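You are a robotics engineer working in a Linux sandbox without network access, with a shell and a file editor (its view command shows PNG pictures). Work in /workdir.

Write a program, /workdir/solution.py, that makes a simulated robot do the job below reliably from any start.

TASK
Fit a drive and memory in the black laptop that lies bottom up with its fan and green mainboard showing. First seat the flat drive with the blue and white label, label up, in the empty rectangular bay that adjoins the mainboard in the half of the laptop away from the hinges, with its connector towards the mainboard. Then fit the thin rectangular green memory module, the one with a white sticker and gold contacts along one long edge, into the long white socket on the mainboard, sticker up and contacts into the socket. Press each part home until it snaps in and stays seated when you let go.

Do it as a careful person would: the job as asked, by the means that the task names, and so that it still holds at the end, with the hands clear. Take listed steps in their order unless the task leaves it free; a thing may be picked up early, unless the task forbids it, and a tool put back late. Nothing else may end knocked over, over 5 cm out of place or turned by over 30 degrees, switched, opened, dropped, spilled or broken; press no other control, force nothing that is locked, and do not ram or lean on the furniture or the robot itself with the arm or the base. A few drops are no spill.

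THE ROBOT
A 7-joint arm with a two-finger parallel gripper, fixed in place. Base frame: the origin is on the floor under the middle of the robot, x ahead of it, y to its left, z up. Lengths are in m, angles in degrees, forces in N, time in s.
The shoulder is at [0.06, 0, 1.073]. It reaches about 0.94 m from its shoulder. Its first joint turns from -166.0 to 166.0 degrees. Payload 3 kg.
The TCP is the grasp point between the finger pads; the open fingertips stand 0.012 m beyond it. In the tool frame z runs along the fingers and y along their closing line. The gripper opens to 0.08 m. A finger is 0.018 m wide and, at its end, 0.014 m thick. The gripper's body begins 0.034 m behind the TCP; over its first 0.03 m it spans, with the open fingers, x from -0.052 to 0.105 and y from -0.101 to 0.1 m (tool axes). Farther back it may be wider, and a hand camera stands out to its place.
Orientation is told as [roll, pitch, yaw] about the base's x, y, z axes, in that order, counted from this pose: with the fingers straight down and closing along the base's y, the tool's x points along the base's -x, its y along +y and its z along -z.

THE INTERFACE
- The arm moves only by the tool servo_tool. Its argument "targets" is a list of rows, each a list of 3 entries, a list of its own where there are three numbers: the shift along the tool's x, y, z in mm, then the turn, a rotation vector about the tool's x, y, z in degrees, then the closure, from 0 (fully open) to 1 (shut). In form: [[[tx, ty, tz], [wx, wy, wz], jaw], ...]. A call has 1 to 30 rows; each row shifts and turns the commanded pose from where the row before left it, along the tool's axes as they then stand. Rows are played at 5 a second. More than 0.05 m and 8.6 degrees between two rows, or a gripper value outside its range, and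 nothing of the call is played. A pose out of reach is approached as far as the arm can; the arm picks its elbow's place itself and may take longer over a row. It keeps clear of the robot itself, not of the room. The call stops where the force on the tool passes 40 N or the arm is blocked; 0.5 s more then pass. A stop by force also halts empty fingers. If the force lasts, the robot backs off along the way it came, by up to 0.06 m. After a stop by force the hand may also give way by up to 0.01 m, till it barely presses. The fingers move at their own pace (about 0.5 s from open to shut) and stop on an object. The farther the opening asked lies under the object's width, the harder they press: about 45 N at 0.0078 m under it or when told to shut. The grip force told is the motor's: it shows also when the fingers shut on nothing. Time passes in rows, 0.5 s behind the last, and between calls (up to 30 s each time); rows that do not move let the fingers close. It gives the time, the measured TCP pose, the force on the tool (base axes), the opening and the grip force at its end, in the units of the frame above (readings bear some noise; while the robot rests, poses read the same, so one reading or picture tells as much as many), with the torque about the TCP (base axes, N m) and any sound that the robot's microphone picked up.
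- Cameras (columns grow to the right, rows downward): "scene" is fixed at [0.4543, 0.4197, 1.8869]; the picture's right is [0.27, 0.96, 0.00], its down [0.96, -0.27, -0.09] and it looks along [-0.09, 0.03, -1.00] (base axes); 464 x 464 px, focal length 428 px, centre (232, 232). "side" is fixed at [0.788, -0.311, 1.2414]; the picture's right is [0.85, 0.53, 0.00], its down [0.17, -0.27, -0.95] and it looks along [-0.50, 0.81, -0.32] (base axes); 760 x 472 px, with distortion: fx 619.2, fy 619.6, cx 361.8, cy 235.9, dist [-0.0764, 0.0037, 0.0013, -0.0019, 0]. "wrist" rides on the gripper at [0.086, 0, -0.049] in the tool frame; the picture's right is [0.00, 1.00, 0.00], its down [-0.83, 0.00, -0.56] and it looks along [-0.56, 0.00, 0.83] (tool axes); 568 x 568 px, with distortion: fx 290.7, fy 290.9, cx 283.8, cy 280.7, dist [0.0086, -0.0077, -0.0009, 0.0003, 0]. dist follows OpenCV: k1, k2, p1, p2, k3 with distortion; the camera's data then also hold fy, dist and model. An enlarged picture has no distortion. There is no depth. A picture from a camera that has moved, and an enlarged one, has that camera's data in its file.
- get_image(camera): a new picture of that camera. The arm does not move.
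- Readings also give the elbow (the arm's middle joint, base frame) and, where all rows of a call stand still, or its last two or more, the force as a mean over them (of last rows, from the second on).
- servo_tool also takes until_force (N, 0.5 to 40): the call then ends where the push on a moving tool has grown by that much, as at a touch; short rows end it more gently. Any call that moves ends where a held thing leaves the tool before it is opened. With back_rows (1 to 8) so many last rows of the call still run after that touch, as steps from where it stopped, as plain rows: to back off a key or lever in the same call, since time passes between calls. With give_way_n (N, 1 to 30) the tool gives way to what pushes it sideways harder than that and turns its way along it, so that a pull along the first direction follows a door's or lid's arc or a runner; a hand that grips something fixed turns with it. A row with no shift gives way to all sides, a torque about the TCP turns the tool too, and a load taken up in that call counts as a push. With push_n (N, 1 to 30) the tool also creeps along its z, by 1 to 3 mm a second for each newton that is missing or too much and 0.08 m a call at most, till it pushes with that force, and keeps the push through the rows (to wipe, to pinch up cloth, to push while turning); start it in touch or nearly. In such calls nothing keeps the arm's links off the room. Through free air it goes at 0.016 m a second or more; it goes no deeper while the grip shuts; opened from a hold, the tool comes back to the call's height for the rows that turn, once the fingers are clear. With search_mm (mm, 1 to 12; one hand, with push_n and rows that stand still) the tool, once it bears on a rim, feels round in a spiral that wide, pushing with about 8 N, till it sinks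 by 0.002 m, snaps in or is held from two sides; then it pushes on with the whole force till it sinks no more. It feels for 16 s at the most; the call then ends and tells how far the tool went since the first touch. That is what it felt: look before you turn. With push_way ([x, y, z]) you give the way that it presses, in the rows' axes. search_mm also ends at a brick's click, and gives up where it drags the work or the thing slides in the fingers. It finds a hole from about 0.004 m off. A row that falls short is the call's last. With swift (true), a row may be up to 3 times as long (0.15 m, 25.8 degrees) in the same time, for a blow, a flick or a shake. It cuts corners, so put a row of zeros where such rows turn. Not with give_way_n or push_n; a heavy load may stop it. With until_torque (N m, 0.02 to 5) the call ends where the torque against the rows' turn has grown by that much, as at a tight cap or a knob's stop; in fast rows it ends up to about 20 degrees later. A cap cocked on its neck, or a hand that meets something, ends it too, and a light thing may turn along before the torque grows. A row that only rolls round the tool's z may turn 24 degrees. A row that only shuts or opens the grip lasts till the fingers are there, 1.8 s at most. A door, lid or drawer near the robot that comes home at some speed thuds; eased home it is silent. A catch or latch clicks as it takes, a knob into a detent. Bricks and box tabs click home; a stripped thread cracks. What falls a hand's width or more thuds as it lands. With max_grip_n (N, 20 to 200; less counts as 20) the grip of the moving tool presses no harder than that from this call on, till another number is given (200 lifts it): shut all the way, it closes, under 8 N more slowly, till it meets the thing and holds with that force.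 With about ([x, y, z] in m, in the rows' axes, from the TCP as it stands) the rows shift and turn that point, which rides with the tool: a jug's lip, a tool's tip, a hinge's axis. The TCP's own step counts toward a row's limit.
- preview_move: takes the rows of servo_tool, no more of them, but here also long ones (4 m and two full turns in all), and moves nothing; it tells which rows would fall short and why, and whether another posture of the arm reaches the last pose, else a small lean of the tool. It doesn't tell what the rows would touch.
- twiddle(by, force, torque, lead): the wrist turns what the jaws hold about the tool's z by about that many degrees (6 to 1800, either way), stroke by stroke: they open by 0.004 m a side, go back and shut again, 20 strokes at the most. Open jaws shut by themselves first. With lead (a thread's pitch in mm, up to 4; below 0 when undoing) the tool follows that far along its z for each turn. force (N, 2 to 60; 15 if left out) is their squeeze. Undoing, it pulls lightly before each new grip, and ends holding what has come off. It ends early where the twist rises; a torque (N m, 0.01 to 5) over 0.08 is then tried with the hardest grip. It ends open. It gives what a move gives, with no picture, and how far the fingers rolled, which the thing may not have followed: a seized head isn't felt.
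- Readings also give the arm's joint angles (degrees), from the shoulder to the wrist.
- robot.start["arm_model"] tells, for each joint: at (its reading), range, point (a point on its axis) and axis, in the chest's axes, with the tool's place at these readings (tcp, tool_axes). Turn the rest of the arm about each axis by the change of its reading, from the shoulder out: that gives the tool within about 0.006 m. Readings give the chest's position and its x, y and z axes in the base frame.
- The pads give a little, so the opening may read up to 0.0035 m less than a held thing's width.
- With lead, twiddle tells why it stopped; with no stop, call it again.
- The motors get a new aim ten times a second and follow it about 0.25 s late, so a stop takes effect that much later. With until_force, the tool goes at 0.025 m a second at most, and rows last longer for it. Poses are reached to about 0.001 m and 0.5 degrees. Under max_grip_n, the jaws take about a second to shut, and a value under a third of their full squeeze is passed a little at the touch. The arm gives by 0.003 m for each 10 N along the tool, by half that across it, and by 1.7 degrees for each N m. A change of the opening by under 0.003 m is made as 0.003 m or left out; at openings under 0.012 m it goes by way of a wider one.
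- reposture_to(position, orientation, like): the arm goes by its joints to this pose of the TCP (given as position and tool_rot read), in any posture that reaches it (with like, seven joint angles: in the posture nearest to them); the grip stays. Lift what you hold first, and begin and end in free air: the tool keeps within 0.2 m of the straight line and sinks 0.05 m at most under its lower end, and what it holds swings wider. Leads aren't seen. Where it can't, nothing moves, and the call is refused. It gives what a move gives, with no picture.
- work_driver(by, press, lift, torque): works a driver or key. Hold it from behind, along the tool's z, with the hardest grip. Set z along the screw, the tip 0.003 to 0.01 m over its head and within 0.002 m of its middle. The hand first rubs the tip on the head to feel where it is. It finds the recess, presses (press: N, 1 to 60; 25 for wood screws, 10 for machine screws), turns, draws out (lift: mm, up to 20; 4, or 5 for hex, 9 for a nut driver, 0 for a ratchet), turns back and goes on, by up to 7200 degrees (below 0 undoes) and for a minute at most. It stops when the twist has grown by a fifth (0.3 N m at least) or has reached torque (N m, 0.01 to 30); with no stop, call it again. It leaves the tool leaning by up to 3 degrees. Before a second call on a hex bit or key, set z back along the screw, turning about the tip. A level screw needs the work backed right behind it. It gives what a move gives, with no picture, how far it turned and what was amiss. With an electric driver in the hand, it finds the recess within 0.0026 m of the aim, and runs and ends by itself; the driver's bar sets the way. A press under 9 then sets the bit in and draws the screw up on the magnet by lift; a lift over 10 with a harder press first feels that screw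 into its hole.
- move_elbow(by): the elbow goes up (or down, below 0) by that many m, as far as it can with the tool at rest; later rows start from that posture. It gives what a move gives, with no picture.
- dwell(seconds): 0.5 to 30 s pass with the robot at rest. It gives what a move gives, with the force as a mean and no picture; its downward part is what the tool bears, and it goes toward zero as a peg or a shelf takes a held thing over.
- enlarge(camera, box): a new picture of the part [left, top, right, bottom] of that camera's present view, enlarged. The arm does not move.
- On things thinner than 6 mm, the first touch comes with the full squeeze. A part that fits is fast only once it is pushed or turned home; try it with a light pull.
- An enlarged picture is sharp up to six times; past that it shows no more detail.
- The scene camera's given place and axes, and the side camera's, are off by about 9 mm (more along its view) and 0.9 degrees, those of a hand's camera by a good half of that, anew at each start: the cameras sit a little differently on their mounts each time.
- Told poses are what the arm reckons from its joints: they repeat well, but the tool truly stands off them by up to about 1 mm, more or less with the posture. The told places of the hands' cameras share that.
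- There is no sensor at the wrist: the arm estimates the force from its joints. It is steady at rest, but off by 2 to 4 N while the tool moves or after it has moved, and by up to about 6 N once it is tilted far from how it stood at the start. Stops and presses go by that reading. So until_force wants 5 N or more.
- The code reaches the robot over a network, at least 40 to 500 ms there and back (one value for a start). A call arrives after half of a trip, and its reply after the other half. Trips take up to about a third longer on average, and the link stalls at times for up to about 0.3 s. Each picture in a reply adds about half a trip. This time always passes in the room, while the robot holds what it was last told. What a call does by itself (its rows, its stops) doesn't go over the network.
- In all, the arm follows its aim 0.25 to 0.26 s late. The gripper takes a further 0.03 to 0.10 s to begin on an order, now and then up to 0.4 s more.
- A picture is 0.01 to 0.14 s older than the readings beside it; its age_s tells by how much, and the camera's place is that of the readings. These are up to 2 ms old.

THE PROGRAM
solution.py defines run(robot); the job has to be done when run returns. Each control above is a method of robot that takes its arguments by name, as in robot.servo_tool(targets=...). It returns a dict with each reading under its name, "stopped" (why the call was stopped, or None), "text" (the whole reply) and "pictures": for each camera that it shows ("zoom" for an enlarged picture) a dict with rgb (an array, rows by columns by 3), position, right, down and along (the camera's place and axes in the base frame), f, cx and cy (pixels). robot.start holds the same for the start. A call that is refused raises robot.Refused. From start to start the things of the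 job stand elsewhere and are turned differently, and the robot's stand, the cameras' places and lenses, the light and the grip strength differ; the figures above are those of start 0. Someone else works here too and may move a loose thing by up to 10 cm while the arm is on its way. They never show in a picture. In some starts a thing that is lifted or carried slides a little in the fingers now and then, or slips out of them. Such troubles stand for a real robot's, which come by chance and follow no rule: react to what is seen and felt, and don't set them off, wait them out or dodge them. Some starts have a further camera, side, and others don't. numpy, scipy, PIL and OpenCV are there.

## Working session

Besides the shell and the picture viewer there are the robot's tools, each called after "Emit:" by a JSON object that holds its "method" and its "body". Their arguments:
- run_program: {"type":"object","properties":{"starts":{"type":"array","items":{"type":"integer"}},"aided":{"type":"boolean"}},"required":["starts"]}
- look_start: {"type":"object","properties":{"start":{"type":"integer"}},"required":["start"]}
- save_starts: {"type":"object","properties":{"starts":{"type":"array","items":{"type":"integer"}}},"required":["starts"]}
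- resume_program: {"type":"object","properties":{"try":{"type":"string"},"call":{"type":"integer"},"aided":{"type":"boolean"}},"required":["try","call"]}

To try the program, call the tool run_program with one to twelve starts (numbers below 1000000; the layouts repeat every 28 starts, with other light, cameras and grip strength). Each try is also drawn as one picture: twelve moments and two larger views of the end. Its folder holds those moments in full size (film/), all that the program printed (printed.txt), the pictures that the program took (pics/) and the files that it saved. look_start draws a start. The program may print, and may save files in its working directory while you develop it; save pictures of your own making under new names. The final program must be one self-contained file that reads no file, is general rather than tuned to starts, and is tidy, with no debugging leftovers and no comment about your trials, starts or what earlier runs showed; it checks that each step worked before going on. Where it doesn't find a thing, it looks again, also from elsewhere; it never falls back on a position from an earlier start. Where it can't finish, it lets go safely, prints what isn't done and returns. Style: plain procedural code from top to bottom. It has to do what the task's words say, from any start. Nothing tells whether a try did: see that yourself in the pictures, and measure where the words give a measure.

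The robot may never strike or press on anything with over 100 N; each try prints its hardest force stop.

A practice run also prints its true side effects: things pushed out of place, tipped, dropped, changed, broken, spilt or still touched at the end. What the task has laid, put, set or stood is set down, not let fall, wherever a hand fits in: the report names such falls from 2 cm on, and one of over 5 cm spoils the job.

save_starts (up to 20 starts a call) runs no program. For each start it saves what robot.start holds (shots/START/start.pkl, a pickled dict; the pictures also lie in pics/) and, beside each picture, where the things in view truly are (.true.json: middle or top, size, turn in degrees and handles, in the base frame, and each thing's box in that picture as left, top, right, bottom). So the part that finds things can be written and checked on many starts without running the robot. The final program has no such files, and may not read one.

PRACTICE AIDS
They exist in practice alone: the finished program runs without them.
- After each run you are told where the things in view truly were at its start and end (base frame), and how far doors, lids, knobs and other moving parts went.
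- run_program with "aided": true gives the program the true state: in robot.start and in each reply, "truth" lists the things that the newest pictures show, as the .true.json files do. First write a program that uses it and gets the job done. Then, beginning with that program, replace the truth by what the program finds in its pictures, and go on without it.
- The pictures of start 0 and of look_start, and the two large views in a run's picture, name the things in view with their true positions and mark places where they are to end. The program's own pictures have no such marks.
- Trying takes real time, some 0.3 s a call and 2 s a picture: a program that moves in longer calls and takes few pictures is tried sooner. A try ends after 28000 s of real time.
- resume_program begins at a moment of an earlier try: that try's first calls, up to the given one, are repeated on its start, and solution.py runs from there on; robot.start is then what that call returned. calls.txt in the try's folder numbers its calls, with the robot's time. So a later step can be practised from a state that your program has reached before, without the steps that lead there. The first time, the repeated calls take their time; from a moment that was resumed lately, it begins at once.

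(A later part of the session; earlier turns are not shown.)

```bash
cd /workdir && cat src/a_vision.py src/b_motion.py src/c_task.py > solution.py && python3 -m py_compile solution.py && wc solution.py && sed -n 1,420p solution.py
```

```text
  934  5601 42789 solution.py
"""Fit a drive and a memory module into an opened laptop.

Lengths are in mm and angles in degrees; a pose is a 4 x 4 matrix in the base frame.
"""
import cv2
import numpy as np
from scipy.ndimage import gaussian_filter1d
from scipy.optimize import least_squares
from scipy.spatial.transform import Rotation

# ------------------------------------------------------------------ what the things look like
# A thing's frame lies in the middle of its underside.
# A shape is a disc (x, y, radius) or a rectangle (x, y, length, width, turn).
# "paint" is a rough drawing, to find the thing by: (colour, shape). It lies at the height "top", spans "extent"
#   and has cells of the size "grain"; in a wide view it has to match by "likeness".
# "edges" are exact outlines, to measure it by: (shape, height, sides, what is stronger inside). They are looked for
#   up to "reach" aside, and the share "trust" of them has to fit.
#   A block has two heights: its outline is its top, but its foot on the sides that face the camera.
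# "grips" are ways to hold a part, the best first: (x, y, turn of the hand, span between the fingers).
# "seat" is where a part belongs in the laptop, "landing" where it is set down before it is slid in,
#   and "play" how far off its seat it may be when it is pressed.

BLACK, GREY, STEEL, WHITE = (48, 48, 48), (85, 85, 85), (175, 175, 175), (230, 230, 230)
GREEN, BLUE, COPPER, GOLD = (60, 110, 65), (55, 120, 150), (215, 130, 60), (170, 165, 70)
LIGHT, REDDISH, YELLOWISH = (0.33, 0.34, 0.33), (1, -1, 0), (1, 0, -1)
GREENISH, BLUISH, PURPLISH = (-1, 1, 0), (-0.5, 0, 0.5), (1, -1.6, 0.6)

LAPTOP = {
    "name": "laptop", "size": (340, 236, 21),
    "top": 14, "extent": (336, 216), "grain": 3.0, "likeness": 0.45, "reach": 6.0, "trust": 0.6,
    "paint": [
        (STEEL, (0, -49, 326, 71, 0)), (STEEL, (79.5, 23.7, 84, 44, 0)), (STEEL, (148, 18, 28, 34, 0)),
        (GREEN, (-28, 14, 92, 180, 0)), (GREEN, (-112, 50, 80, 66, 0)), (STEEL, (-112, -27, 78, 82, 0)),
        (BLACK, (-160, -27, 20, 82, 0)), (BLACK, (-113, -33, 24)), (COPPER, (-76, 13.5, 140, 9, -7.5)),
        (COPPER, (-34.6, 8, 21, 24, 0)), (WHITE, (-36.4, 66.5, 80, 12, 0)), (WHITE, (-35.4, 49.2, 47, 8, 4)),
        (WHITE, (-47.8, 33.7, 43, 10, -2)), (WHITE, (-7.9, 34.2, 28, 8, 0)), (WHITE, (74.5, 76.7, 20, 9, 5)),
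        (WHITE, (151, 79, 10, 36, 0)), (STEEL, (25.5, 63, 12, 32, 0)), (GOLD, (25.4, 22.2, 4, 38, 0)),
    ],
    "edges": [
        ((-35.35, 49.21, 46.93, 9.0, 4.0), 14.0, "NESW", LIGHT),      # stickers on the mainboard
        ((-47.84, 33.73, 42.98, 11.52, -2.0), 14.0, "NESW", LIGHT),
        ((-7.91, 34.24, 27.94, 8.98, 0.0), 14.0, "NESW", LIGHT),
        ((1.6, 82.65, 4.35), 14.0, "", LIGHT),                        # white dots
        ((13.58, 72.67, 2.71), 14.0, "", LIGHT),
        ((-81.3, 35.74, 2.81), 14.0, "", LIGHT),
        ((-111.7, 78.62, 2.93), 14.0, "", LIGHT),
        ((-55.7, -43.62, 2.87), 14.0, "", LIGHT),
        ((-4.33, -46.56, 2.86), 14.0, "", LIGHT),
        ((2.56, 17.25, 4.21), 14.0, "", LIGHT),                       # rings round the screws
        ((-17.36, 100.65, 3.72), 14.0, "", LIGHT),
        ((12.6, 99.61, 2.4), 14.0, "", LIGHT),
        ((-71.78, 100.63, 3.03), 14.0, "", LIGHT),
        ((-62.66, -69.53, 3.1), 14.0, "", LIGHT),
        ((17.63, -71.55, 2.78), 14.0, "", LIGHT),
        ((25.41, 22.22, 3.57, 38.04, 0.0), 16.3, "NES", YELLOWISH),   # tongue of the drive's connector
        ((79.54, 23.75, 83.99, 43.98, 0.0), 10.54, "NESW", LIGHT),    # plate on the floor of the bay
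        ((91.04, -49.85, 144.62, 71.24, 0.0), 10.37, "N", LIGHT),     # plate beside the bay
        ((74.54, 76.67, 20.01, 9.53, 5.0), 10.26, "NESW", LIGHT),     # sticker beside the bay
        ((149.17, 28.61, 28.0, 56.0, 0.0), 10.7, "SW", LIGHT),        # plate behind the bay
        ((152.81, 27.77, 21.0, 14.0, 0.0), 10.7, "NE", LIGHT),
        ((151.06, 70.46, 9.2, 20.0, 3.0), 10.3, "SW", LIGHT),         # stickers behind the bay
        ((154.8, 86.25, 9.3, 22.3, 3.0), 10.4, "NE", LIGHT),
    ],
}
DRIVE = {  # its connector is at -x
    "name": "drive", "size": (100, 70, 7),
    "top": 7, "extent": (108, 78), "grain": 2.0, "likeness": 0.68, "reach": 4.0, "trust": 0.8,
    "seat": (73.5, 20.7, 12.3), "landing": (79.0, 20.7, 12.3), "play": 1.2,
    "grips": [(0, 0, 180, 70), (15, 0, 180, 70), (-15, 0, 180, 70), (32, 0, 180, 70), (-32, 0, 180, 70)],
    "paint": [
        (GREY, (0, 0, 100, 70, 0)), (WHITE, (2, -7.3, 80, 41.4, 0)), (BLUE, (2, 20.7, 80, 14.6, 0)),
        (STEEL, (-12, 4.7, 42, 8.5, 0)), (STEEL, (-8, -18, 45, 8.5, 0)),
    ],
    "edges": [
        ((2, -7.3, 80, 41.4, 0), 7.05, "NESW", LIGHT),
        ((2, 20.7, 80, 14.6, 0), 7.05, "NEW", BLUISH),
    ],
}
MODULE = {  # its contacts are at +y
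    "name": "memory module", "size": (67.6, 30, 2),
    "top": 1, "extent": (74, 36), "grain": 1.0, "likeness": 0.63, "reach": 2.0, "trust": 0.6,
    "seat": (-36.4, 49.65, 15.3), "landing": (-36.4, 49.0, 16.5), "play": 0.7,
    "grips": [(0, -16.5, 90, 67.6), (0, -12, 90, 67.6), (0, 0, 90, 67.6), (0, 0, 0, 30), (14, 0, 0, 30),
              (-14, 0, 0, 30), (0, 12, 90, 67.6), (27, 0, 0, 30), (-27, 0, 0, 30)],
    "paint": [
        (GREEN, (0, 0, 67.6, 30, 0)), (GOLD, (0, 13.4, 64, 2.6, 0)), (BLACK, (-24, -3, 10, 14, 0)),
        (BLACK, (-11, -3, 10, 14, 0)), (WHITE, (17.5, -3, 22, 12, 0)),
    ],
    "edges": [
        ((0, 0, 67.6, 30.1, 0), 1.0, "S", GREENISH),                  # rear edge
        ((-24, -3, 10, 14, 0), (2.0, 1.0), "NESW", PURPLISH),         # chips
        ((-11, -3, 10, 14, 0), (2.0, 1.0), "NESW", PURPLISH),
        ((17.5, -3, 22, 12, 0), 2.05, "NESW", LIGHT),                 # sticker
        ((0, 13.45, 64, 2.6, 0), 1.0, "S", REDDISH),                  # contacts
    ],
}


# ------------------------------------------------------------------ geometry

def frame(position=(0, 0, 0), yaw=0.0, pitch=0.0, roll=0.0):
    pose = np.eye(4)
    pose[:3, :3] = Rotation.from_euler("xyz", [roll, pitch, yaw], degrees=True).as_matrix()
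    pose[:3, 3] = position
    return pose


def twist(vector):
    """The pose for a shift and a rotation vector."""
    pose = frame(vector[:3])
    pose[:3, :3] = Rotation.from_rotvec(np.array(vector[3:6], float), degrees=True).as_matrix()
    return pose


def untwist(pose):
    return np.r_[pose[:3, 3], Rotation.from_matrix(pose[:3, :3]).as_rotvec(degrees=True)]


def inverse(pose):
    return np.linalg.inv(pose)


def apply(pose, points):
    return np.asarray(points, float) @ pose[:3, :3].T + pose[:3, 3]


def heading(pose):
    return np.degrees(np.arctan2(-pose[0, 1], pose[1, 1]))


def lean(pose):
    return np.degrees(np.arccos(min(1.0, abs(pose[2, 2]))))


def wrap(angle):
    return (angle + 180) % 360 - 180


# ------------------------------------------------------------------ vision

def as_view(picture, mount=np.eye(4)):
    """A picture with its camera's pose; mount corrects the pose that the robot tells."""
    told = frame(np.array(picture["position"]) * 1000)
    told[:3, :3] = Rotation.from_matrix(np.c_[picture["right"], picture["down"], picture["along"]]).as_matrix()
    return {"rgb": np.asarray(picture["rgb"], np.float32), "told": told, "pose": told @ mount,
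            "focal": np.array([picture["f"], picture.get("fy", picture["f"])]),
            "centre": np.array([picture["cx"], picture["cy"]]), "dist": picture.get("dist")}


def project(view, points):
    local = apply(inverse(view["pose"]), points)
    flat = np.clip(local[..., :2] / np.maximum(local[..., 2:], 1.0), -1.6, 1.6)
    if view["dist"] is not None:
        square = np.minimum((flat ** 2).sum(-1, keepdims=True), 2.2)
        flat = flat * (1 + view["dist"][0] * square + view["dist"][1] * square ** 2)
    return flat * view["focal"] + view["centre"]


def sample(image, pixels):
    pixels = pixels.astype(np.float32)
    return cv2.remap(image, pixels[..., 0], pixels[..., 1], cv2.INTER_LINEAR, borderMode=cv2.BORDER_REPLICATE)


def in_picture(view, pixels):
    return ((pixels > 3) & (pixels < np.array(view["rgb"].shape[1::-1]) - 4)).all(-1)


def tones(rgb):
    """Brightness and two colour contrasts, as logarithms, so that exposure and colour cast drop out."""
    red, green, blue = cv2.split(np.log(cv2.GaussianBlur(rgb, (0, 0), 0.8) + 25))
    return cv2.merge([(red + green + blue) / 3, 2 * (green - red), green - blue])


def drawing(model, grain):
    fine = grain / 4
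    columns, rows = (int(size / grain) for size in model["extent"])
    x, y = np.meshgrid((np.arange(columns * 4) - columns * 2 + 0.5) * fine, (np.arange(rows * 4) - rows * 2 + 0.5) * fine)
    image = np.full((*x.shape, 3), BLACK, np.float32)
    for colour, shape in model["paint"]:
        offset = (x - shape[0]) + 1j * (y - shape[1])
        if len(shape) == 3:
            image[abs(offset) < shape[2]] = colour
        else:
            offset = offset * np.exp(-1j * np.radians(shape[4]))
            image[(abs(offset.real) < shape[2] / 2) & (abs(offset.imag) < shape[3] / 2)] = colour
    return cv2.resize(image, (columns, rows), interpolation=cv2.INTER_AREA)


def search(view, model, middle, radius, count=3):
    """The best matches (score, pose) for a thing lying flat, at any turn, within radius of middle."""
    grain = max(model["grain"], min(2.0, radius / 80))
    pattern = tones(drawing(model, grain))
    half = (np.array(pattern.shape[1::-1]) - 1) / 2
    cells = int((radius + max(model["extent"]) / 2) / grain)
    steps = (np.arange(4 * cells + 2) - 2 * cells - 0.5) * grain / 2
    x, y = np.meshgrid(steps, steps)
    pixels = project(view, np.dstack([x, y, np.full_like(x, model["top"])]) + middle)
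    plan = np.where(in_picture(view, pixels)[..., None], sample(view["rgb"], pixels), np.float32(GREY))
    size = 2 * cells + 1
    plan = tones(cv2.resize(plan, (size, size), interpolation=cv2.INTER_AREA))
    plan += 0.05 * (np.indices((size, size)).sum(0) % 2)[..., None].astype(np.float32)  # keeps plain areas from matching
    found = []
    for yaw in range(0, 360, 5):
        turn = frame(yaw=yaw)[:2, :2]
        span = np.array([2 * int(radius / grain) + pattern.shape[1], 2 * int(radius / grain) + pattern.shape[0]])
        warp = np.c_[turn, cells - turn @ (span - 1) / 2]
        turned = cv2.warpAffine(plan, warp, tuple(span), flags=cv2.INTER_LINEAR | cv2.WARP_INVERSE_MAP,
                                borderMode=cv2.BORDER_REFLECT)
        scores = cv2.matchTemplate(turned, pattern, cv2.TM_CCOEFF_NORMED)
        inside = np.hypot(*(np.indices(scores.shape) - int(radius / grain))) <= radius / grain
        for _ in range(count):
            _, score, _, corner = cv2.minMaxLoc(scores, inside.astype(np.uint8))
            place = (warp @ np.r_[corner + half, 1] - cells) * grain
            found.append((score, frame(np.r_[place, 0] + middle, yaw)))
            cv2.circle(scores, corner, int(half[1]), -1, -1)
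    best = []
    for score, pose in sorted(found, key=lambda match: -match[0]):
        if all(np.linalg.norm(pose[:3, 3] - other[:3, 3]) > half[1] * grain for _, other in best):
            best.append((score, pose))
    return best[:count]


def edge_points(model, eye):
    """Points along a model's outlines as seen from eye, their outward normals and their colour mixes."""
    points, normals, mixes = [], [], []
    for shape, height, sides, mix in model["edges"]:
        if len(shape) == 3:
            spots = [(shape[2] * way, way) for way in np.exp(2j * np.pi * np.arange(8) / 8)]
        else:
            spots, turn = [], np.exp(1j * np.radians(shape[4]))
            for side in sides:
                way = 1j ** "ENWS".index(side)
                depth, length = shape[2:4] if side in "EW" else shape[3:1:-1]
                for along in np.linspace(1 - length / 2, length / 2 - 1, int(np.clip(length / 2.5, 2, 20))):
                    spots.append((turn * way * (depth / 2 + 1j * along), turn * way))
        for spot, way in spots:
            point, normal = np.add(shape[:2], [spot.real, spot.imag]), [way.real, way.imag]
            points.append([*point, np.min(height) if (eye[:2] - point) @ normal > 0 else np.max(height)])
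            normals.append([*normal, 0])
            mixes.append(mix)
    return np.array(points), np.array(normals), np.array(mixes, np.float32)


def hidden(view, points):
    """Which points lie behind one of the view's blocks (pose, low corner, high corner)."""
    result = np.zeros(len(points), bool)
    for pose, low, high in view.get("blocks", []):
        eye = apply(inverse(pose), view["pose"][:3, 3])
        rays = apply(inverse(pose), points) - eye + 1e-9
        first, second = (low - eye) / rays, (high - eye) / rays
        enter, leave = np.minimum(first, second).max(1), np.maximum(first, second).min(1)
        result |= (enter < leave) & (enter < 1) & (leave > 0)
    return result


def trace_edges(view, points, normals, mixes, reach):
    """Looks for each edge up to reach beside its point: where it is (px), its normal there, and if it is clear."""
    offsets = np.linspace(-1, 1, 41)
    start = project(view, points)
    along = project(view, points + 0.1 * np.cross(normals, [0, 0, 1])) - start
    outward = project(view, points + 0.1 * normals) - start
    across = along[:, ::-1] * [1, -1] / (np.linalg.norm(along, axis=1, keepdims=True) + 1e-9)
    scale = (across * outward).sum(1) / 0.1
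    across *= np.sign(scale)[:, None]
    span = np.maximum(abs(scale) * reach, 2.5)
    pixels = (start[:, None, None] + (span[:, None] * offsets)[..., None, None] * across[:, None, None]
              + np.linspace(-7, 7, 5)[:, None] * along[:, None, None])
    colours = sample(view["rgb"], pixels.reshape(len(points), -1, 2)).reshape(len(points), 41, 5, 3).mean(2)
    smooth = max(1.0, 16 / np.median(span))
    slope = -gaussian_filter1d((colours * mixes[:, None]).sum(2), smooth, axis=1, order=1, mode="nearest")
    peak = np.clip((slope * (1 - 0.4 * offsets ** 2)).argmax(1), 1, 39)
    before, top, after = (slope[np.arange(len(points)), peak + step] for step in (-1, 0, 1))
    fine = np.clip(0.5 * (after - before) / np.maximum(2 * top - before - after, 1e-6), -1, 1)
    found = start + ((offsets[peak] + fine / 20) * span)[:, None] * across
    contrast = top * 20 / span * np.maximum(1, span / 12) / np.clip(colours.mean((1, 2)), 25, 100)
    return found, across, (contrast > 0.025) & (abs(offsets[peak]) < 0.9)


def measure(view, model, guess, lean_play):
    """Fits a thing's outlines to a view: its pose, and the share of outlines found on the side that fits worst."""
    points, normals, mixes = edge_points(model, apply(inverse(guess), view["pose"][:3, 3]))
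    seen = in_picture(view, project(view, apply(guess, points))) & ~hidden(view, apply(guess, points))
    if seen.sum() < 25:
        return guess, 0.0
    points, normals, mixes = points[seen], normals[seen], mixes[seen]
    play = np.array([50, 50, 10, lean_play, lean_play, 50])
    change = np.zeros(6)
    for reach, slack in ((1, 4), (0.7, 2), (0.4, 1), (0.2, 0.6), (0.1, 0.4)):
        pose = guess @ twist(change)
        found, across, clear = trace_edges(view, apply(pose, points), normals @ pose[:3, :3].T, mixes,
                                           reach * model["reach"])
        for _ in range(6):
            misses = [((project(view, apply(guess @ twist(change + step), points)) - found) * across).sum(1)
                      for step in np.vstack([np.zeros(6), 0.01 * np.eye(6)])]
            slopes = (np.array(misses[1:]) - misses[0]) / 0.01
            weights = clear / (slack ** 2 + misses[0] ** 2) / 4
            change -= np.linalg.solve((slopes * weights) @ slopes.T + np.diag(play ** -2.0),
                                      slopes @ (weights * misses[0]) + change / play ** 2)
    fitting = clear & (abs(misses[0]) < 1.0)
    sides = [normals @ way > 0.8 for way in ([1, 0, 0], [0, 1, 0], [-1, 0, 0], [0, -1, 0])]
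    return guess @ twist(change), min((fitting[side].sum() + 0.4) / (side.sum() + 1) for side in sides)


def starting_poses(view, model, guess, doubt):
    """Poses to measure from: the guess, the matches around it, and those nearer, farther and tilted."""
    yield guess
    matches = [pose for _, pose in search(view, model, guess[:3, 3], doubt, 2)]
    yield from matches
    for pose in matches:
        ray = (view["pose"] - pose)[:3, 3]
        for nearer in (0, 0.04, -0.04, 0.09, -0.09):
            for pitch, roll in ((0, 0), (0, 8), (0, -8), (8, 0), (-8, 0), (0, 18), (0, -18), (18, 0), (-18, 0)):
                if model is not LAPTOP or pitch == roll == 0:
                    yield frame(ray * nearer) @ pose @ frame(pitch=pitch, roll=roll)


def recognise(view, model, guess, doubt):
    """The pose of a thing that shows in the view within doubt of the guess, or None."""
    lean_play = 1.0 if model is LAPTOP else 10.0
    best, best_quality = None, model["trust"]
    for pose in starting_poses(view, model, guess, doubt):
        for _ in range(2):
            pose, quality = measure(view, model, pose, lean_play)
        if quality > best_quality:
            best, best_quality = pose, quality
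        if quality > 0.84:
            break
    return best


# ------------------------------------------------------------------ the arm

SHOULDER = np.array([60.0, 0.0, 1073.0])
DOWN = np.diag([-1.0, 1.0, -1.0, 1.0])   # the tool's axes with the fingers straight down
FINGERTIP = 12.0                         # how far the fingers stand beyond the TCP
OPEN = 80.0
EASY_STRETCH = 695.0                     # from shoulder to wrist, with the elbow still well bent
BENCH = 800.0                            # the bench's rough height, till it is measured
CARRY_HEIGHT = 35.0                      # over the bench: clears the laptop
STILL = [0.0, 0.0, 0.0]

state = {}    # the robot, its last reading, its aim and what it has learnt of its camera
places = {}   # where each thing was last seen in this run


def ask(control, **arguments):
    """Calls one of the robot's controls, and notes if a part is heard to snap in or to pop out."""
    reply = getattr(state["robot"], control)(**arguments)
    heard = str(reply.get("heard"))
    if "snap" in heard or "pop" in heard:
        state["snapped"] = heard.rfind("snap") > heard.rfind("pop")
    return reply


def hand(tips, yaw, pitch=0.0, roll=0.0):
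    """The tool's pose with the fingertips at this point."""
    return frame(tips, yaw, pitch, roll) @ frame([0, 0, FINGERTIP]) @ DOWN


def tool():
    """The tool's measured pose."""
    roll, pitch, yaw = state["reading"]["tool_rot"]
    return frame(np.array(state["reading"]["position"]) * 1000, yaw, pitch, roll) @ DOWN


def fingertips():
    return apply(tool(), [0, 0, FINGERTIP])


def opening():
    return state["reading"]["gripper_width"] * 1000


def force():
    return np.array(state["reading"].get("mean force", state["reading"]["wrist_force"]))


def raised(pose, height):
    return frame([0, 0, height]) @ pose


def bearing(position):
    return np.degrees(np.arctan2(position[1] - SHOULDER[1], position[0] - SHOULDER[0]))


def stretch(pose):
    """How far the wrist is from the shoulder at this pose of the tool."""
    x, y, z = apply(inverse(pose), SHOULDER)
    return np.hypot(np.hypot(x, y) - 88, z + 210)


def wrist_turn(pose):
    """About how far the last joint stands from the middle of its range at this pose."""
    return wrap(heading(pose) - bearing(pose[:3, 3]) - 45)


def between(start, goal, share):
    pose = start @ twist(np.r_[STILL, untwist(inverse(start) @ goal)[3:] * share])
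    pose[:3, 3] = start[:3, 3] + (goal - start)[:3, 3] * share
    return pose


def upright(pose):
    """The same pose of the tool, turned about the fingertips if it leans too far for the span of its grip."""
    roll, pitch, yaw = Rotation.from_matrix((pose @ DOWN)[:3, :3]).as_euler("xyz", degrees=True)
    most_roll = np.degrees(11 / state["span"])
    return hand(apply(pose, [0, 0, FINGERTIP]), yaw, np.clip(pitch, -18, 18), np.clip(roll, -most_roll, most_roll))


def play(poses, width=None, **options):
    """Leads the aim through the poses, one a row. True if all rows were played."""
    if width is not None:
        state["jaw"] = float(np.clip(1 - width / OPEN, 0, 1))
    for first in range(0, len(poses), 30):
        path = [state["aim"]] + poses[first:first + 30]
        steps = [untwist(inverse(a) @ b) for a, b in zip(path, path[1:])]
        rows = [[step[:3].tolist(), step[3:].tolist(), state["jaw"]] for step in steps]
        state["reading"] = reading = ask("servo_tool", targets=rows, **options)
        state["aim"] = path[-1]
        if reading["stopped"]:
```

```bash
cd /workdir && sed -n 420,940p solution.py
```

```text
        if reading["stopped"]:
            state["aim"] = tool()
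            if "on the row's line" in reading["stopped"]:
                way = path[-1][:3, 3] - path[0][:3, 3]
                state["aim"] = between(path[0], path[-1], (tool() - path[0])[:3, 3] @ way / (way @ way + 1e-9))
            return False
    return True


def move(goal, step, width=None, **options):
    """A straight move, step mm a row, with time to settle. True if it wasn't stopped."""
    change = untwist(inverse(state["aim"]) @ goal)
    count = max(1, int(np.ceil(max(np.linalg.norm(change[:3]) / step, np.linalg.norm(change[3:]) / 4))))
    return play([between(state["aim"], goal, (i + 1) / count) for i in range(count)] + [goal] * 2, width, **options)


def shift(vector, step, **options):
    return move(frame(vector) @ state["aim"], step, **options)


def set_fingers(width):
    return play([state["aim"]] * 3, width)


def correct(goal):
    """Makes up for most of what the measured pose lacks of the goal."""
    return move(between(tool(), goal, 0.8) @ inverse(tool()) @ state["aim"], 2)


def rise(height):
    """Goes straight up till the fingertips are at least this high over the bench."""
    lack = state["bench"] + height - apply(state["aim"], [0, 0, FINGERTIP])[2]
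    return lack < 1 or shift([0, 0, lack], 7)


def travel(goal, width=None):
    """A move through free air that turns the wrist the way its range allows."""
    if np.linalg.norm(untwist(inverse(tool()) @ state["aim"])) > 4:
        state["aim"] = tool()
    start = state["aim"]
    turn = wrist_turn(goal) - wrist_turn(start) + wrap(bearing(goal[:3, 3]) - bearing(start[:3, 3]))
    unturned = frame(goal[:3, 3], -turn) @ frame(-goal[:3, 3]) @ goal
    rest = untwist(inverse(start) @ unturned)
    count = int(np.ceil(max(np.linalg.norm(rest[:3]) / 28, (abs(turn) + np.linalg.norm(rest[3:])) / 5.3))) + 1
    shares = 0.5 - 0.5 * np.cos(np.pi * np.arange(1, count + 1) / count)
    poses = [between(start, unturned, share) for share in shares]
    for pose, share in zip(poses, shares):
        pose[:3, :3] = frame(yaw=turn * share)[:3, :3] @ pose[:3, :3]
    return play(poses + poses[-1:] * 3, width)


def touch_down(depth):
    """Lowers the tool by depth at most, till it is stopped twice at the same height. True if it touches."""
    lowest = raised(state["aim"], -depth)
    for _ in range(4):
        before = tool()[2, 3]
        if move(lowest, max(0.6, depth / 28), until_force=6):
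            return False
        if before - tool()[2, 3] < 0.4:
            break
    return True


def let_go():
    """Eases any push, opens the fingers a little, and lifts them clear."""
    shift([0, 0, max(0, (tool() - state["aim"])[2, 3])], 2)
    set_fingers(opening() + 3.3)
    rise(50)


# ------------------------------------------------------------------ looking

def blocks(model):
    """What may hide a thing from the wrist camera: the hand and the other things."""
    half = opening() / 2
    found = [(tool(), np.array(low), np.array(high)) for low, high in (
        ((-11, half - 1, -10), (11, half + 16, 13)), ((-11, -half - 16, -10), (11, 1 - half, 13)),
        ((-12, half, -45), (12, half + 28, -10)), ((-12, -half - 28, -45), (12, -half, -10)),
        ((-30, -105, -100), (30, 105, -34)))]
    if model is LAPTOP:
        for part in (DRIVE, MODULE):
            high = np.array(part["size"]) * [0.5, 0.5, 1] + 1.5
            found.append((places[part["name"]], high * [-1, -1, 0], high))
    elif on_bench(model):
        found.append((places["laptop"], np.array([-168, -97, 3]), np.array([168, 116, 21])))
    return found


def on_bench(model):
    return places[model["name"]][2, 3] < state["bench"] + 3


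def corners(model, margin):
    half = np.array(model["size"][:2]) / 2 + margin
    return apply(places[model["name"]], [[x * half[0], y * half[1], 0] for x in (-1, 1) for y in (-1, 1)])


def wrist_view(points):
    """An enlarged wrist picture that takes in the points."""
    lens = dict(state["lens"], pose=tool() @ state["camera"] @ state["mount"])
    pixels = project(lens, points)
    size = lens["rgb"].shape[0]
    low, high = np.clip(pixels.min(0), 0, size), np.clip(pixels.max(0), 0, size)
    side = int(np.clip((high - low).max(), size / 6 + 1, size - 2))
    left, top = (int(value) for value in np.clip((low + high - side) / 2, 0, size - side))
    reply = ask("enlarge", camera="wrist", box=[left, top, left + side, top + side])
    return as_view(reply["pictures"]["zoom"], state["mount"])


def spot(model, doubt):
    """Looks for a thing in the latest wrist picture, within doubt of its last place, and notes where it is."""
    pose = recognise(dict(state["view"], blocks=blocks(model)), model, places[model["name"]], doubt)
    if pose is None:
        return False
    lies_flat = model is not LAPTOP and pose[2, 3] < state["bench"] + 2 and lean(pose) < 3
    places[model["name"]] = frame(pose[:3, 3], heading(pose)) if lies_flat else pose
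    return True


def look(model, doubt):
    state["view"] = wrist_view(corners(model, max(doubt, 45)))
    return spot(model, doubt)


def viewpoint(target, yaw, height, pitch=0.0):
    """A pose within reach from which the wrist camera, height above the target, sees it past the fingers."""
    pose = hand(STILL, yaw, pitch)
    eye = apply(frame(target, yaw), [-height * np.tan(np.radians(22 - pitch)), 0, height])
    pose = frame(eye - apply(pose, state["camera"][:3, 3])) @ pose
    while stretch(pose) > EASY_STRETCH - 10:
        pose = frame(-5 * frame(yaw=bearing(pose[:3, 3]))[:3, 0]) @ pose
    return pose


def glance(model, height, doubt):
    """Brings the wrist camera over a thing's last place and looks for it."""
    target = places[model["name"]][:3, 3]
    rise(50)
    travel(viewpoint(target, bearing(target) + 45 + np.clip(wrist_turn(tool()), -110, 20), height))
    return look(model, doubt)


def visit(model):
    """Looks for a thing from close by; if it has gone, from higher up and then from close by again."""
    height = 300 if model is LAPTOP else 150
    return glance(model, height, 60) or (glance(model, height + 100, 150) and glance(model, height, 60))


def matches_on_bench(view, model):
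    """The places in a wide view that look like a thing, the likeliest first."""
    return [pose for score, pose in search(view, model, state["middle"], 450, 2) if score > model["likeness"]]


def find(model):
    """Finds a thing: at its last place, or else in new pictures with the arm in several places."""
    if visit(model):
        return True
    for swing in (40, -35, 0):
        yaw = bearing(state["middle"]) + swing
        travel(hand(apply(frame([*SHOULDER[:2], state["bench"]], yaw), [450, 0, 270]), yaw - swing))
        views = [as_view(ask("get_image", camera=camera)["pictures"][camera], mount)
                 for camera, mount in (("scene", np.eye(4)), ("wrist", state["mount"]))]
        for view in views:
            for places[model["name"]] in matches_on_bench(view, model):
                if visit(model):
                    return True
    return False


def calibrate():
    """Finds how the wrist camera truly sits, and the bench's height, from several views of the laptop."""
    shots = []
    for turn, height, pitch in ((-70, 230, 15), (0, 210, -15), (40, 300, 0), (110, 230, 15)):
        middle = apply(places["laptop"], [15, 25, LAPTOP["top"]])
        travel(viewpoint(middle, bearing(middle) + turn, height, pitch))
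        if look(LAPTOP, 25):
            shots.append((state["view"]["told"], inverse(state["view"]["pose"]) @ places["laptop"]))
    if len(shots) < 3:
        return False
    marks = np.array([[-70, -40, 14], [-70, 90, 14], [100, -40, 14], [100, 90, 14]])

    def misses(values):
        return np.concatenate([(apply(told @ twist(values[:6]) @ seen, marks)
                                - apply(frame(values[6:9], values[9]), marks)).ravel() for told, seen in shots])

    best = least_squares(misses, np.r_[np.zeros(6), places["laptop"][:3, 3], heading(places["laptop"])])
    if abs(best.fun).max() > 2.0:
        return False
    state["mount"], state["bench"], places["laptop"] = twist(best.x[:6]), best.x[8], frame(best.x[6:9], best.x[9])
    return True


def locate(part):
    """Finds a part and, where it lies in the laptop, the laptop in the same picture."""
    if not find(part):
        return False
    return on_bench(part) or spot(LAPTOP, 15) or (find(LAPTOP) and find(part))


def offset(part, place):
    """A part's shift and turn from its seat or its landing place, in the laptop's axes."""
    return untwist(inverse(places["laptop"] @ frame(part[place])) @ places[part["name"]])


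def within(values, limits):
    return bool((abs(values) <= limits).all())


# ------------------------------------------------------------------ picking up and setting down

# How far a part may be off a place: along the laptop's x, y, z and about them.
ABOVE = np.array([0.6, 0.6, 7, 2, 1.5, 0.8])        # over its landing, to be set down
LINED_UP = np.array([2, 2, 1, 4, 2, 2])             # at its landing, to be slid in
IN_THE_BAY = np.array([10, 8, 1, 2.5, 2.5, 10])     # near its landing, to be lined up without lifting
ON_THE_SOCKET = np.array([8, 8, 4, 12, 8, 15])      # near its seat, to be nudged in
SEATED = np.array([1.3, 1.3, 1.8, 5, 3, 1.5])       # in its seat, as well as one picture tells


def intrusion(points):
    """How deep the deepest of the points lies inside the laptop's outline; below 0 if all are outside."""
    depths = np.array(LAPTOP["size"][:2]) / 2 - abs(apply(inverse(places["laptop"]), points)[:, :2])
    return depths.min(1).max(initial=-np.inf)


def crowded(part):
    """True if a part rests on the bench, leaning on the laptop or too near it for a finger to pass."""
    outline = corners(part, 0)
    return outline[:, 2].min() < state["bench"] + 4 and intrusion(outline) > -20


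def awkwardness(part, grip, span):
    """How badly a grip suits the arm, here and at the seat, and how little room it leaves the fingers."""
    here, there = places[part["name"]] @ grip, places["laptop"] @ frame(part["landing"]) @ grip
    cost = lean(grip) / 5 + 25 * abs(here[2, 1])
    for pose in (here, there):
        cost += max(0, abs(wrist_turn(pose)) - 145) / 5 + max(0, stretch(pose) - EASY_STRETCH)
    lower_corner = apply(grip, [-9 * np.sign(grip[2, 0]), 0, FINGERTIP])
    if lean(grip) > 1 and not within(lower_corner[:2], np.array(part["size"][:2]) / 2):
        cost += 1000    # leaning fingers reach a thin part with their lower corners only
    if intrusion([places[part["name"]][:3, 3]]) < 0:
        tips = apply(here, [[x, side * (span / 2 + y), FINGERTIP] for x in (-10, 10) for y in (0, 19) for side in (-1, 1)])
        cost += 2 * max(0, intrusion(tips[tips[:, 2] < state["bench"] + LAPTOP["top"]]))
    return cost


def choose_grip(part, failed):
    """The best of a part's grips, by preference one that hasn't failed: its entry, and the tool's pose on the part."""
    options = []
    for rank, entry in enumerate(part["grips"]):
        x, y, yaw, span = entry
        for turn in (0, 180):
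            for pitch in (0, 7, -7):
                grip = hand([x, y, 0], yaw + turn, pitch)
                cost = rank + turn / 360 + 20 * failed.count(entry) + awkwardness(part, grip, span)
                options.append((cost, entry, grip))
    return min(options, key=lambda option: option[0])[1:]


def holding():
    return abs(opening() + 1 - state["span"]) < 3.5 and state["reading"]["gripper_force"] > 10


def shortfall(ideal, pose):
    """How far the fingertips at a pose stay above the lower of the two edges that the ideal pose would hold."""
    edges = apply(ideal, [[0, side * state["span"] / 2, FINGERTIP] for side in (-1, 1)])
    return apply(inverse(pose), edges)[:, 2].max() - FINGERTIP


def grasp(part, failed):
    """Takes hold of a part by two opposite edges. A grip that doesn't work is added to failed."""
    entry, grip = choose_grip(part, failed)
    state["span"], thickness = entry[3], part["size"][2]
    cramped = part is MODULE and within(offset(part, "seat"), ON_THE_SOCKET)
    width = state["span"] + (3.5 if cramped else 8.5)
    travel(raised(upright(places[part["name"]] @ grip), 28), width)
    if look(part, 15):
        ideal = places[part["name"]] @ grip
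        goal = raised(upright(ideal), shortfall(ideal, upright(ideal)) + thickness + 3)
        if move(goal, 5, until_force=10) and not within(untwist(inverse(goal) @ tool()), [0.8, 0.6, 2, 0.4, 1, 1]):
            correct(goal)
        propped = part is MODULE and crowded(part) and not on_bench(part)    # it flicks over if barely caught
        if touch_down(shortfall(ideal, tool()) + (5 if on_bench(part) or propped else 3 - thickness / 2)):
            shift([0, 0, 0.15 * thickness], 1)
        if shortfall(ideal, tool()) < (0.5 if propped else 0.4 + 0.7 * thickness):
            set_fingers(state["span"] - 9)
            state["picked"] = tool()
            if holding():
                failed.clear()
                return True
            set_fingers(width)
    failed.append(entry)
    return False


def shove(part):
    """Pushes a part that the laptop crowds aslant away from its wall, with the shut fingers."""
    outline = corners(part, 0)
    x, y, _ = np.mean([corner for corner in outline if intrusion([corner]) < 0] or outline, axis=0)
    options = []
    for yaw in range(0, 360, 4):
        way = frame([x, y, state["bench"]], yaw)
        back = apply(inverse(way), outline)[:, 0].min() - 14
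        start, end = apply(way, [[back, 0, 0], [back + 65, 0, 0]])
        pushed = outline + 55 * way[:3, 0]
        cost = (10 * max(-17, intrusion(np.linspace(start, end, 20))) + max(-25, intrusion(pushed))
                + 0.1 * np.linalg.norm(pushed.mean(0) - state["middle"]))
        options.append((cost, yaw, start, end))
    _, yaw, start, end = min(options, key=lambda option: option[0])
    pose = min(hand(start, yaw), hand(start, yaw + 180), key=lambda pose: abs(wrist_turn(pose)))
    travel(raised(pose, CARRY_HEIGHT), width=0)
    move(raised(pose, 6), 3, until_force=10)
    if touch_down(12) and fingertips()[2] < state["bench"] + 3:
        shift([0, 0, 0.3 * part["size"][2]], 1)
        shift(end - start, 2.5, until_force=12)
        places[part["name"]] = frame(0.7 * (end - start)) @ places[part["name"]]


def follow(part, hold):
    """Notes where a part has been carried to. True if it is still between the fingers."""
    places[part["name"]] = tool() @ hold
    if not holding():
        x, y, _ = places[part["name"]][:3, 3]
        places[part["name"]] = frame([x, y, state["bench"] + 10], heading(places[part["name"]]))
    return holding()


def lift(part):
    """Lifts the part in the hand clear of the laptop's wall and over it."""
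    if on_bench(part) and intrusion(corners(part, 0)) > -6:
        away = (places[part["name"]] - places["laptop"])[:2, 3]
        shift([*(10 * away / np.linalg.norm(away)), 1], 2)
    rise(CARRY_HEIGHT + max(0, fingertips()[2] - corners(part, 0)[:, 2].min()))


def carry(part):
    """Brings the part in the hand to its landing place and lowers it till it touches. False if it got lost."""
    hold = inverse(tool()) @ places[part["name"]]
    lift(part)
    hover = CARRY_HEIGHT - part["landing"][2]
    height, tries = hover, 0
    while tries < 6 and follow(part, hold):
        tries += 1
        goal = raised(upright(places["laptop"] @ frame(part["landing"]) @ inverse(hold)), height)
        if height == hover:
            travel(goal)
        elif tool()[2, 3] > goal[2, 3] + 5:
            move(goal, 5, until_force=10)
        else:
            correct(goal)
        if not follow(part, hold):
            break
        look(part, 10)
        hold = inverse(tool()) @ places[part["name"]]
        if not spot(LAPTOP, 15) and height == hover:
            if not find(LAPTOP):
                return False
        elif within(offset(part, "landing"), ABOVE):
            break
        elif within(offset(part, "landing")[:2], 5):
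            height = 4
    if not follow(part, hold):
        return False
    touch_down(offset(part, "landing")[2] + 6)
    return follow(part, hold)


def put_back():
    """Sets what the hand holds down where it was picked up."""
    rise(CARRY_HEIGHT)
    travel(raised(state["picked"], CARRY_HEIGHT))
    touch_down(CARRY_HEIGHT + 3)


# ------------------------------------------------------------------ seating

def glide(part, place, beyond=0.0):
    """Moves the hand, level and slowly, by what the part lacks of a place, and by beyond more."""
    error = offset(part, place)
    way = frame(yaw=heading(places["laptop"]))[:3, :2] @ -error[:2]
    distance = np.linalg.norm(way)
    way /= distance + 1e-6
    middle = places[part["name"]][:3, 3]
    change = frame(middle + way * distance, -error[5]) @ frame(-middle)
    goal = apply(change, fingertips()) + way * beyond
    move(change @ state["aim"], 0.8)
    for _ in range(3):
        lack = (goal - fingertips()) * [1, 1, 0]
        if np.linalg.norm(lack) > 0.35:
            shift(0.7 * lack / max(1, np.linalg.norm(lack)), 0.7)
    places[part["name"]] = change @ places[part["name"]]


def lies_at(part, place, limits):
    """Takes a new picture. True if it shows the part within the limits of a place in the laptop."""
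    seen = look(part, 10)
    spot(LAPTOP, 15)
    return seen and within(offset(part, place), limits)


def bring(part, failed):
    """Picks a part up, sets it down before its connector, slides it in and lets go."""
    if not grasp(part, failed):
        return
    if not carry(part):
        if holding():
            put_back()
    elif lies_at(part, "landing", LINED_UP):
        glide(part, "seat")
    let_go()


def straighten(part, failed):
    """Takes hold of a part that lies askew on the floor of its bay, lines it up, slides it in and lets go."""
    if not grasp(part, failed):
        return
    if lies_at(part, "landing", IN_THE_BAY):
        glide(part, "landing")
        if lies_at(part, "landing", LINED_UP):
            glide(part, "seat")
    let_go()


def finger_on(part):
    """Sets the shut fingers lightly on a part, clear of the socket's body. True if they touch it."""
    point = apply(places[part["name"]], [0, -3, part["size"][2]])
    poses = [hand(point, bearing(point), -pitch) for pitch in range(14)]
    goal = next((pose for pose in poses if stretch(pose) < EASY_STRETCH), poses[-1])
    travel(raised(goal, 20), width=0)
    move(raised(goal, 5), 5, until_force=10)
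    return touch_down(fingertips()[2] - point[2] + 6) and abs(fingertips()[2] - point[2]) < 3


def nudge(part):
    """Slides a part that lies just beside its seat into it, under a light finger."""
    if finger_on(part):
        shift([0, 0, -1.5], 1)
        glide(part, "seat", 0.7)


def press(part):
    """Presses a part down, harder step by step, till it snaps in."""
    if finger_on(part):
        idle = force()
        for _ in range(16):
            if state["snapped"] or np.linalg.norm(force() - idle) > 29 or not shift([0, 0, -1.5], 0.75):
                break


def fit(part):
    """Looks at how a part lies and does the step that is due, till it has snapped in and lies in its seat."""
    state["snapped"] = False
    failed, touches, pressed, refitted = [], 0, False, False
    for _ in range(30):
        if not locate(part):
            return False
        error = offset(part, "seat")
        if state["snapped"]:
            if refitted or within(error, SEATED):
                return within(error, 3 * SEATED)
            refitted = True    # it went in askew: it is taken out and fitted once more
        touches += 1
        loose = touches <= 4 and not state["snapped"]
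        pressed = not pressed and not state["snapped"] and within(error, [part["play"], part["play"], 2.4, 4.5, 2.5, 1.2])
        if pressed:
            press(part)
        elif loose and part is DRIVE and within(offset(part, "landing"), IN_THE_BAY):
            straighten(part, failed)
        elif loose and part is MODULE and within(error, ON_THE_SOCKET):
            nudge(part)
        elif len(failed) >= 2 and crowded(part) and find(LAPTOP):
            shove(part)
            failed.clear()
        else:
            bring(part, failed)
            touches = 0
    return False


# ------------------------------------------------------------------ the job

def begin(robot):
    """Takes a first guess at each thing's place from the scene picture; a hidden thing is sought in its middle."""
    state.update(robot=robot, reading=robot.start, jaw=0.0, span=OPEN, snapped=False, mount=np.eye(4), bench=BENCH)
    state["aim"] = tool()
    state["lens"] = as_view(robot.start["pictures"]["wrist"])
    state["camera"] = inverse(tool()) @ state["lens"]["told"]
    scene = as_view(robot.start["pictures"]["scene"])
    state["middle"] = apply(scene["pose"], [0, 0, (BENCH - scene["pose"][2, 3]) / scene["pose"][2, 2]])
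    for model in (LAPTOP, DRIVE, MODULE):
        places[model["name"]] = (matches_on_bench(scene, model) or [frame(state["middle"])])[0]


def work():
    """Does the job, and tells how it ended."""
    if not any(find(LAPTOP) and calibrate() for _ in range(3)):
        return "Not done: the laptop wasn't found, so neither the drive nor the memory module is fitted."
    if not fit(DRIVE):
        return "Not done: the drive isn't seated, and the memory module isn't fitted."
    if not fit(MODULE):
        return "Not done: the drive is seated, but the memory module isn't."
    if not (locate(DRIVE) and within(offset(DRIVE, "seat"), 3 * SEATED)):
        return "Not done: the memory module is seated, but the drive is no longer seen in its seat."
    return "Done: the drive and the memory module have snapped in and stay seated."


def run(robot):
    begin(robot)
    try:
        print(work())
    except robot.Refused as refusal:
        print(f"Not done: the robot refused a move before both parts were checked in their seats ({refusal}).")
        if holding():
            put_back()
            let_go()
    rise(150)
```

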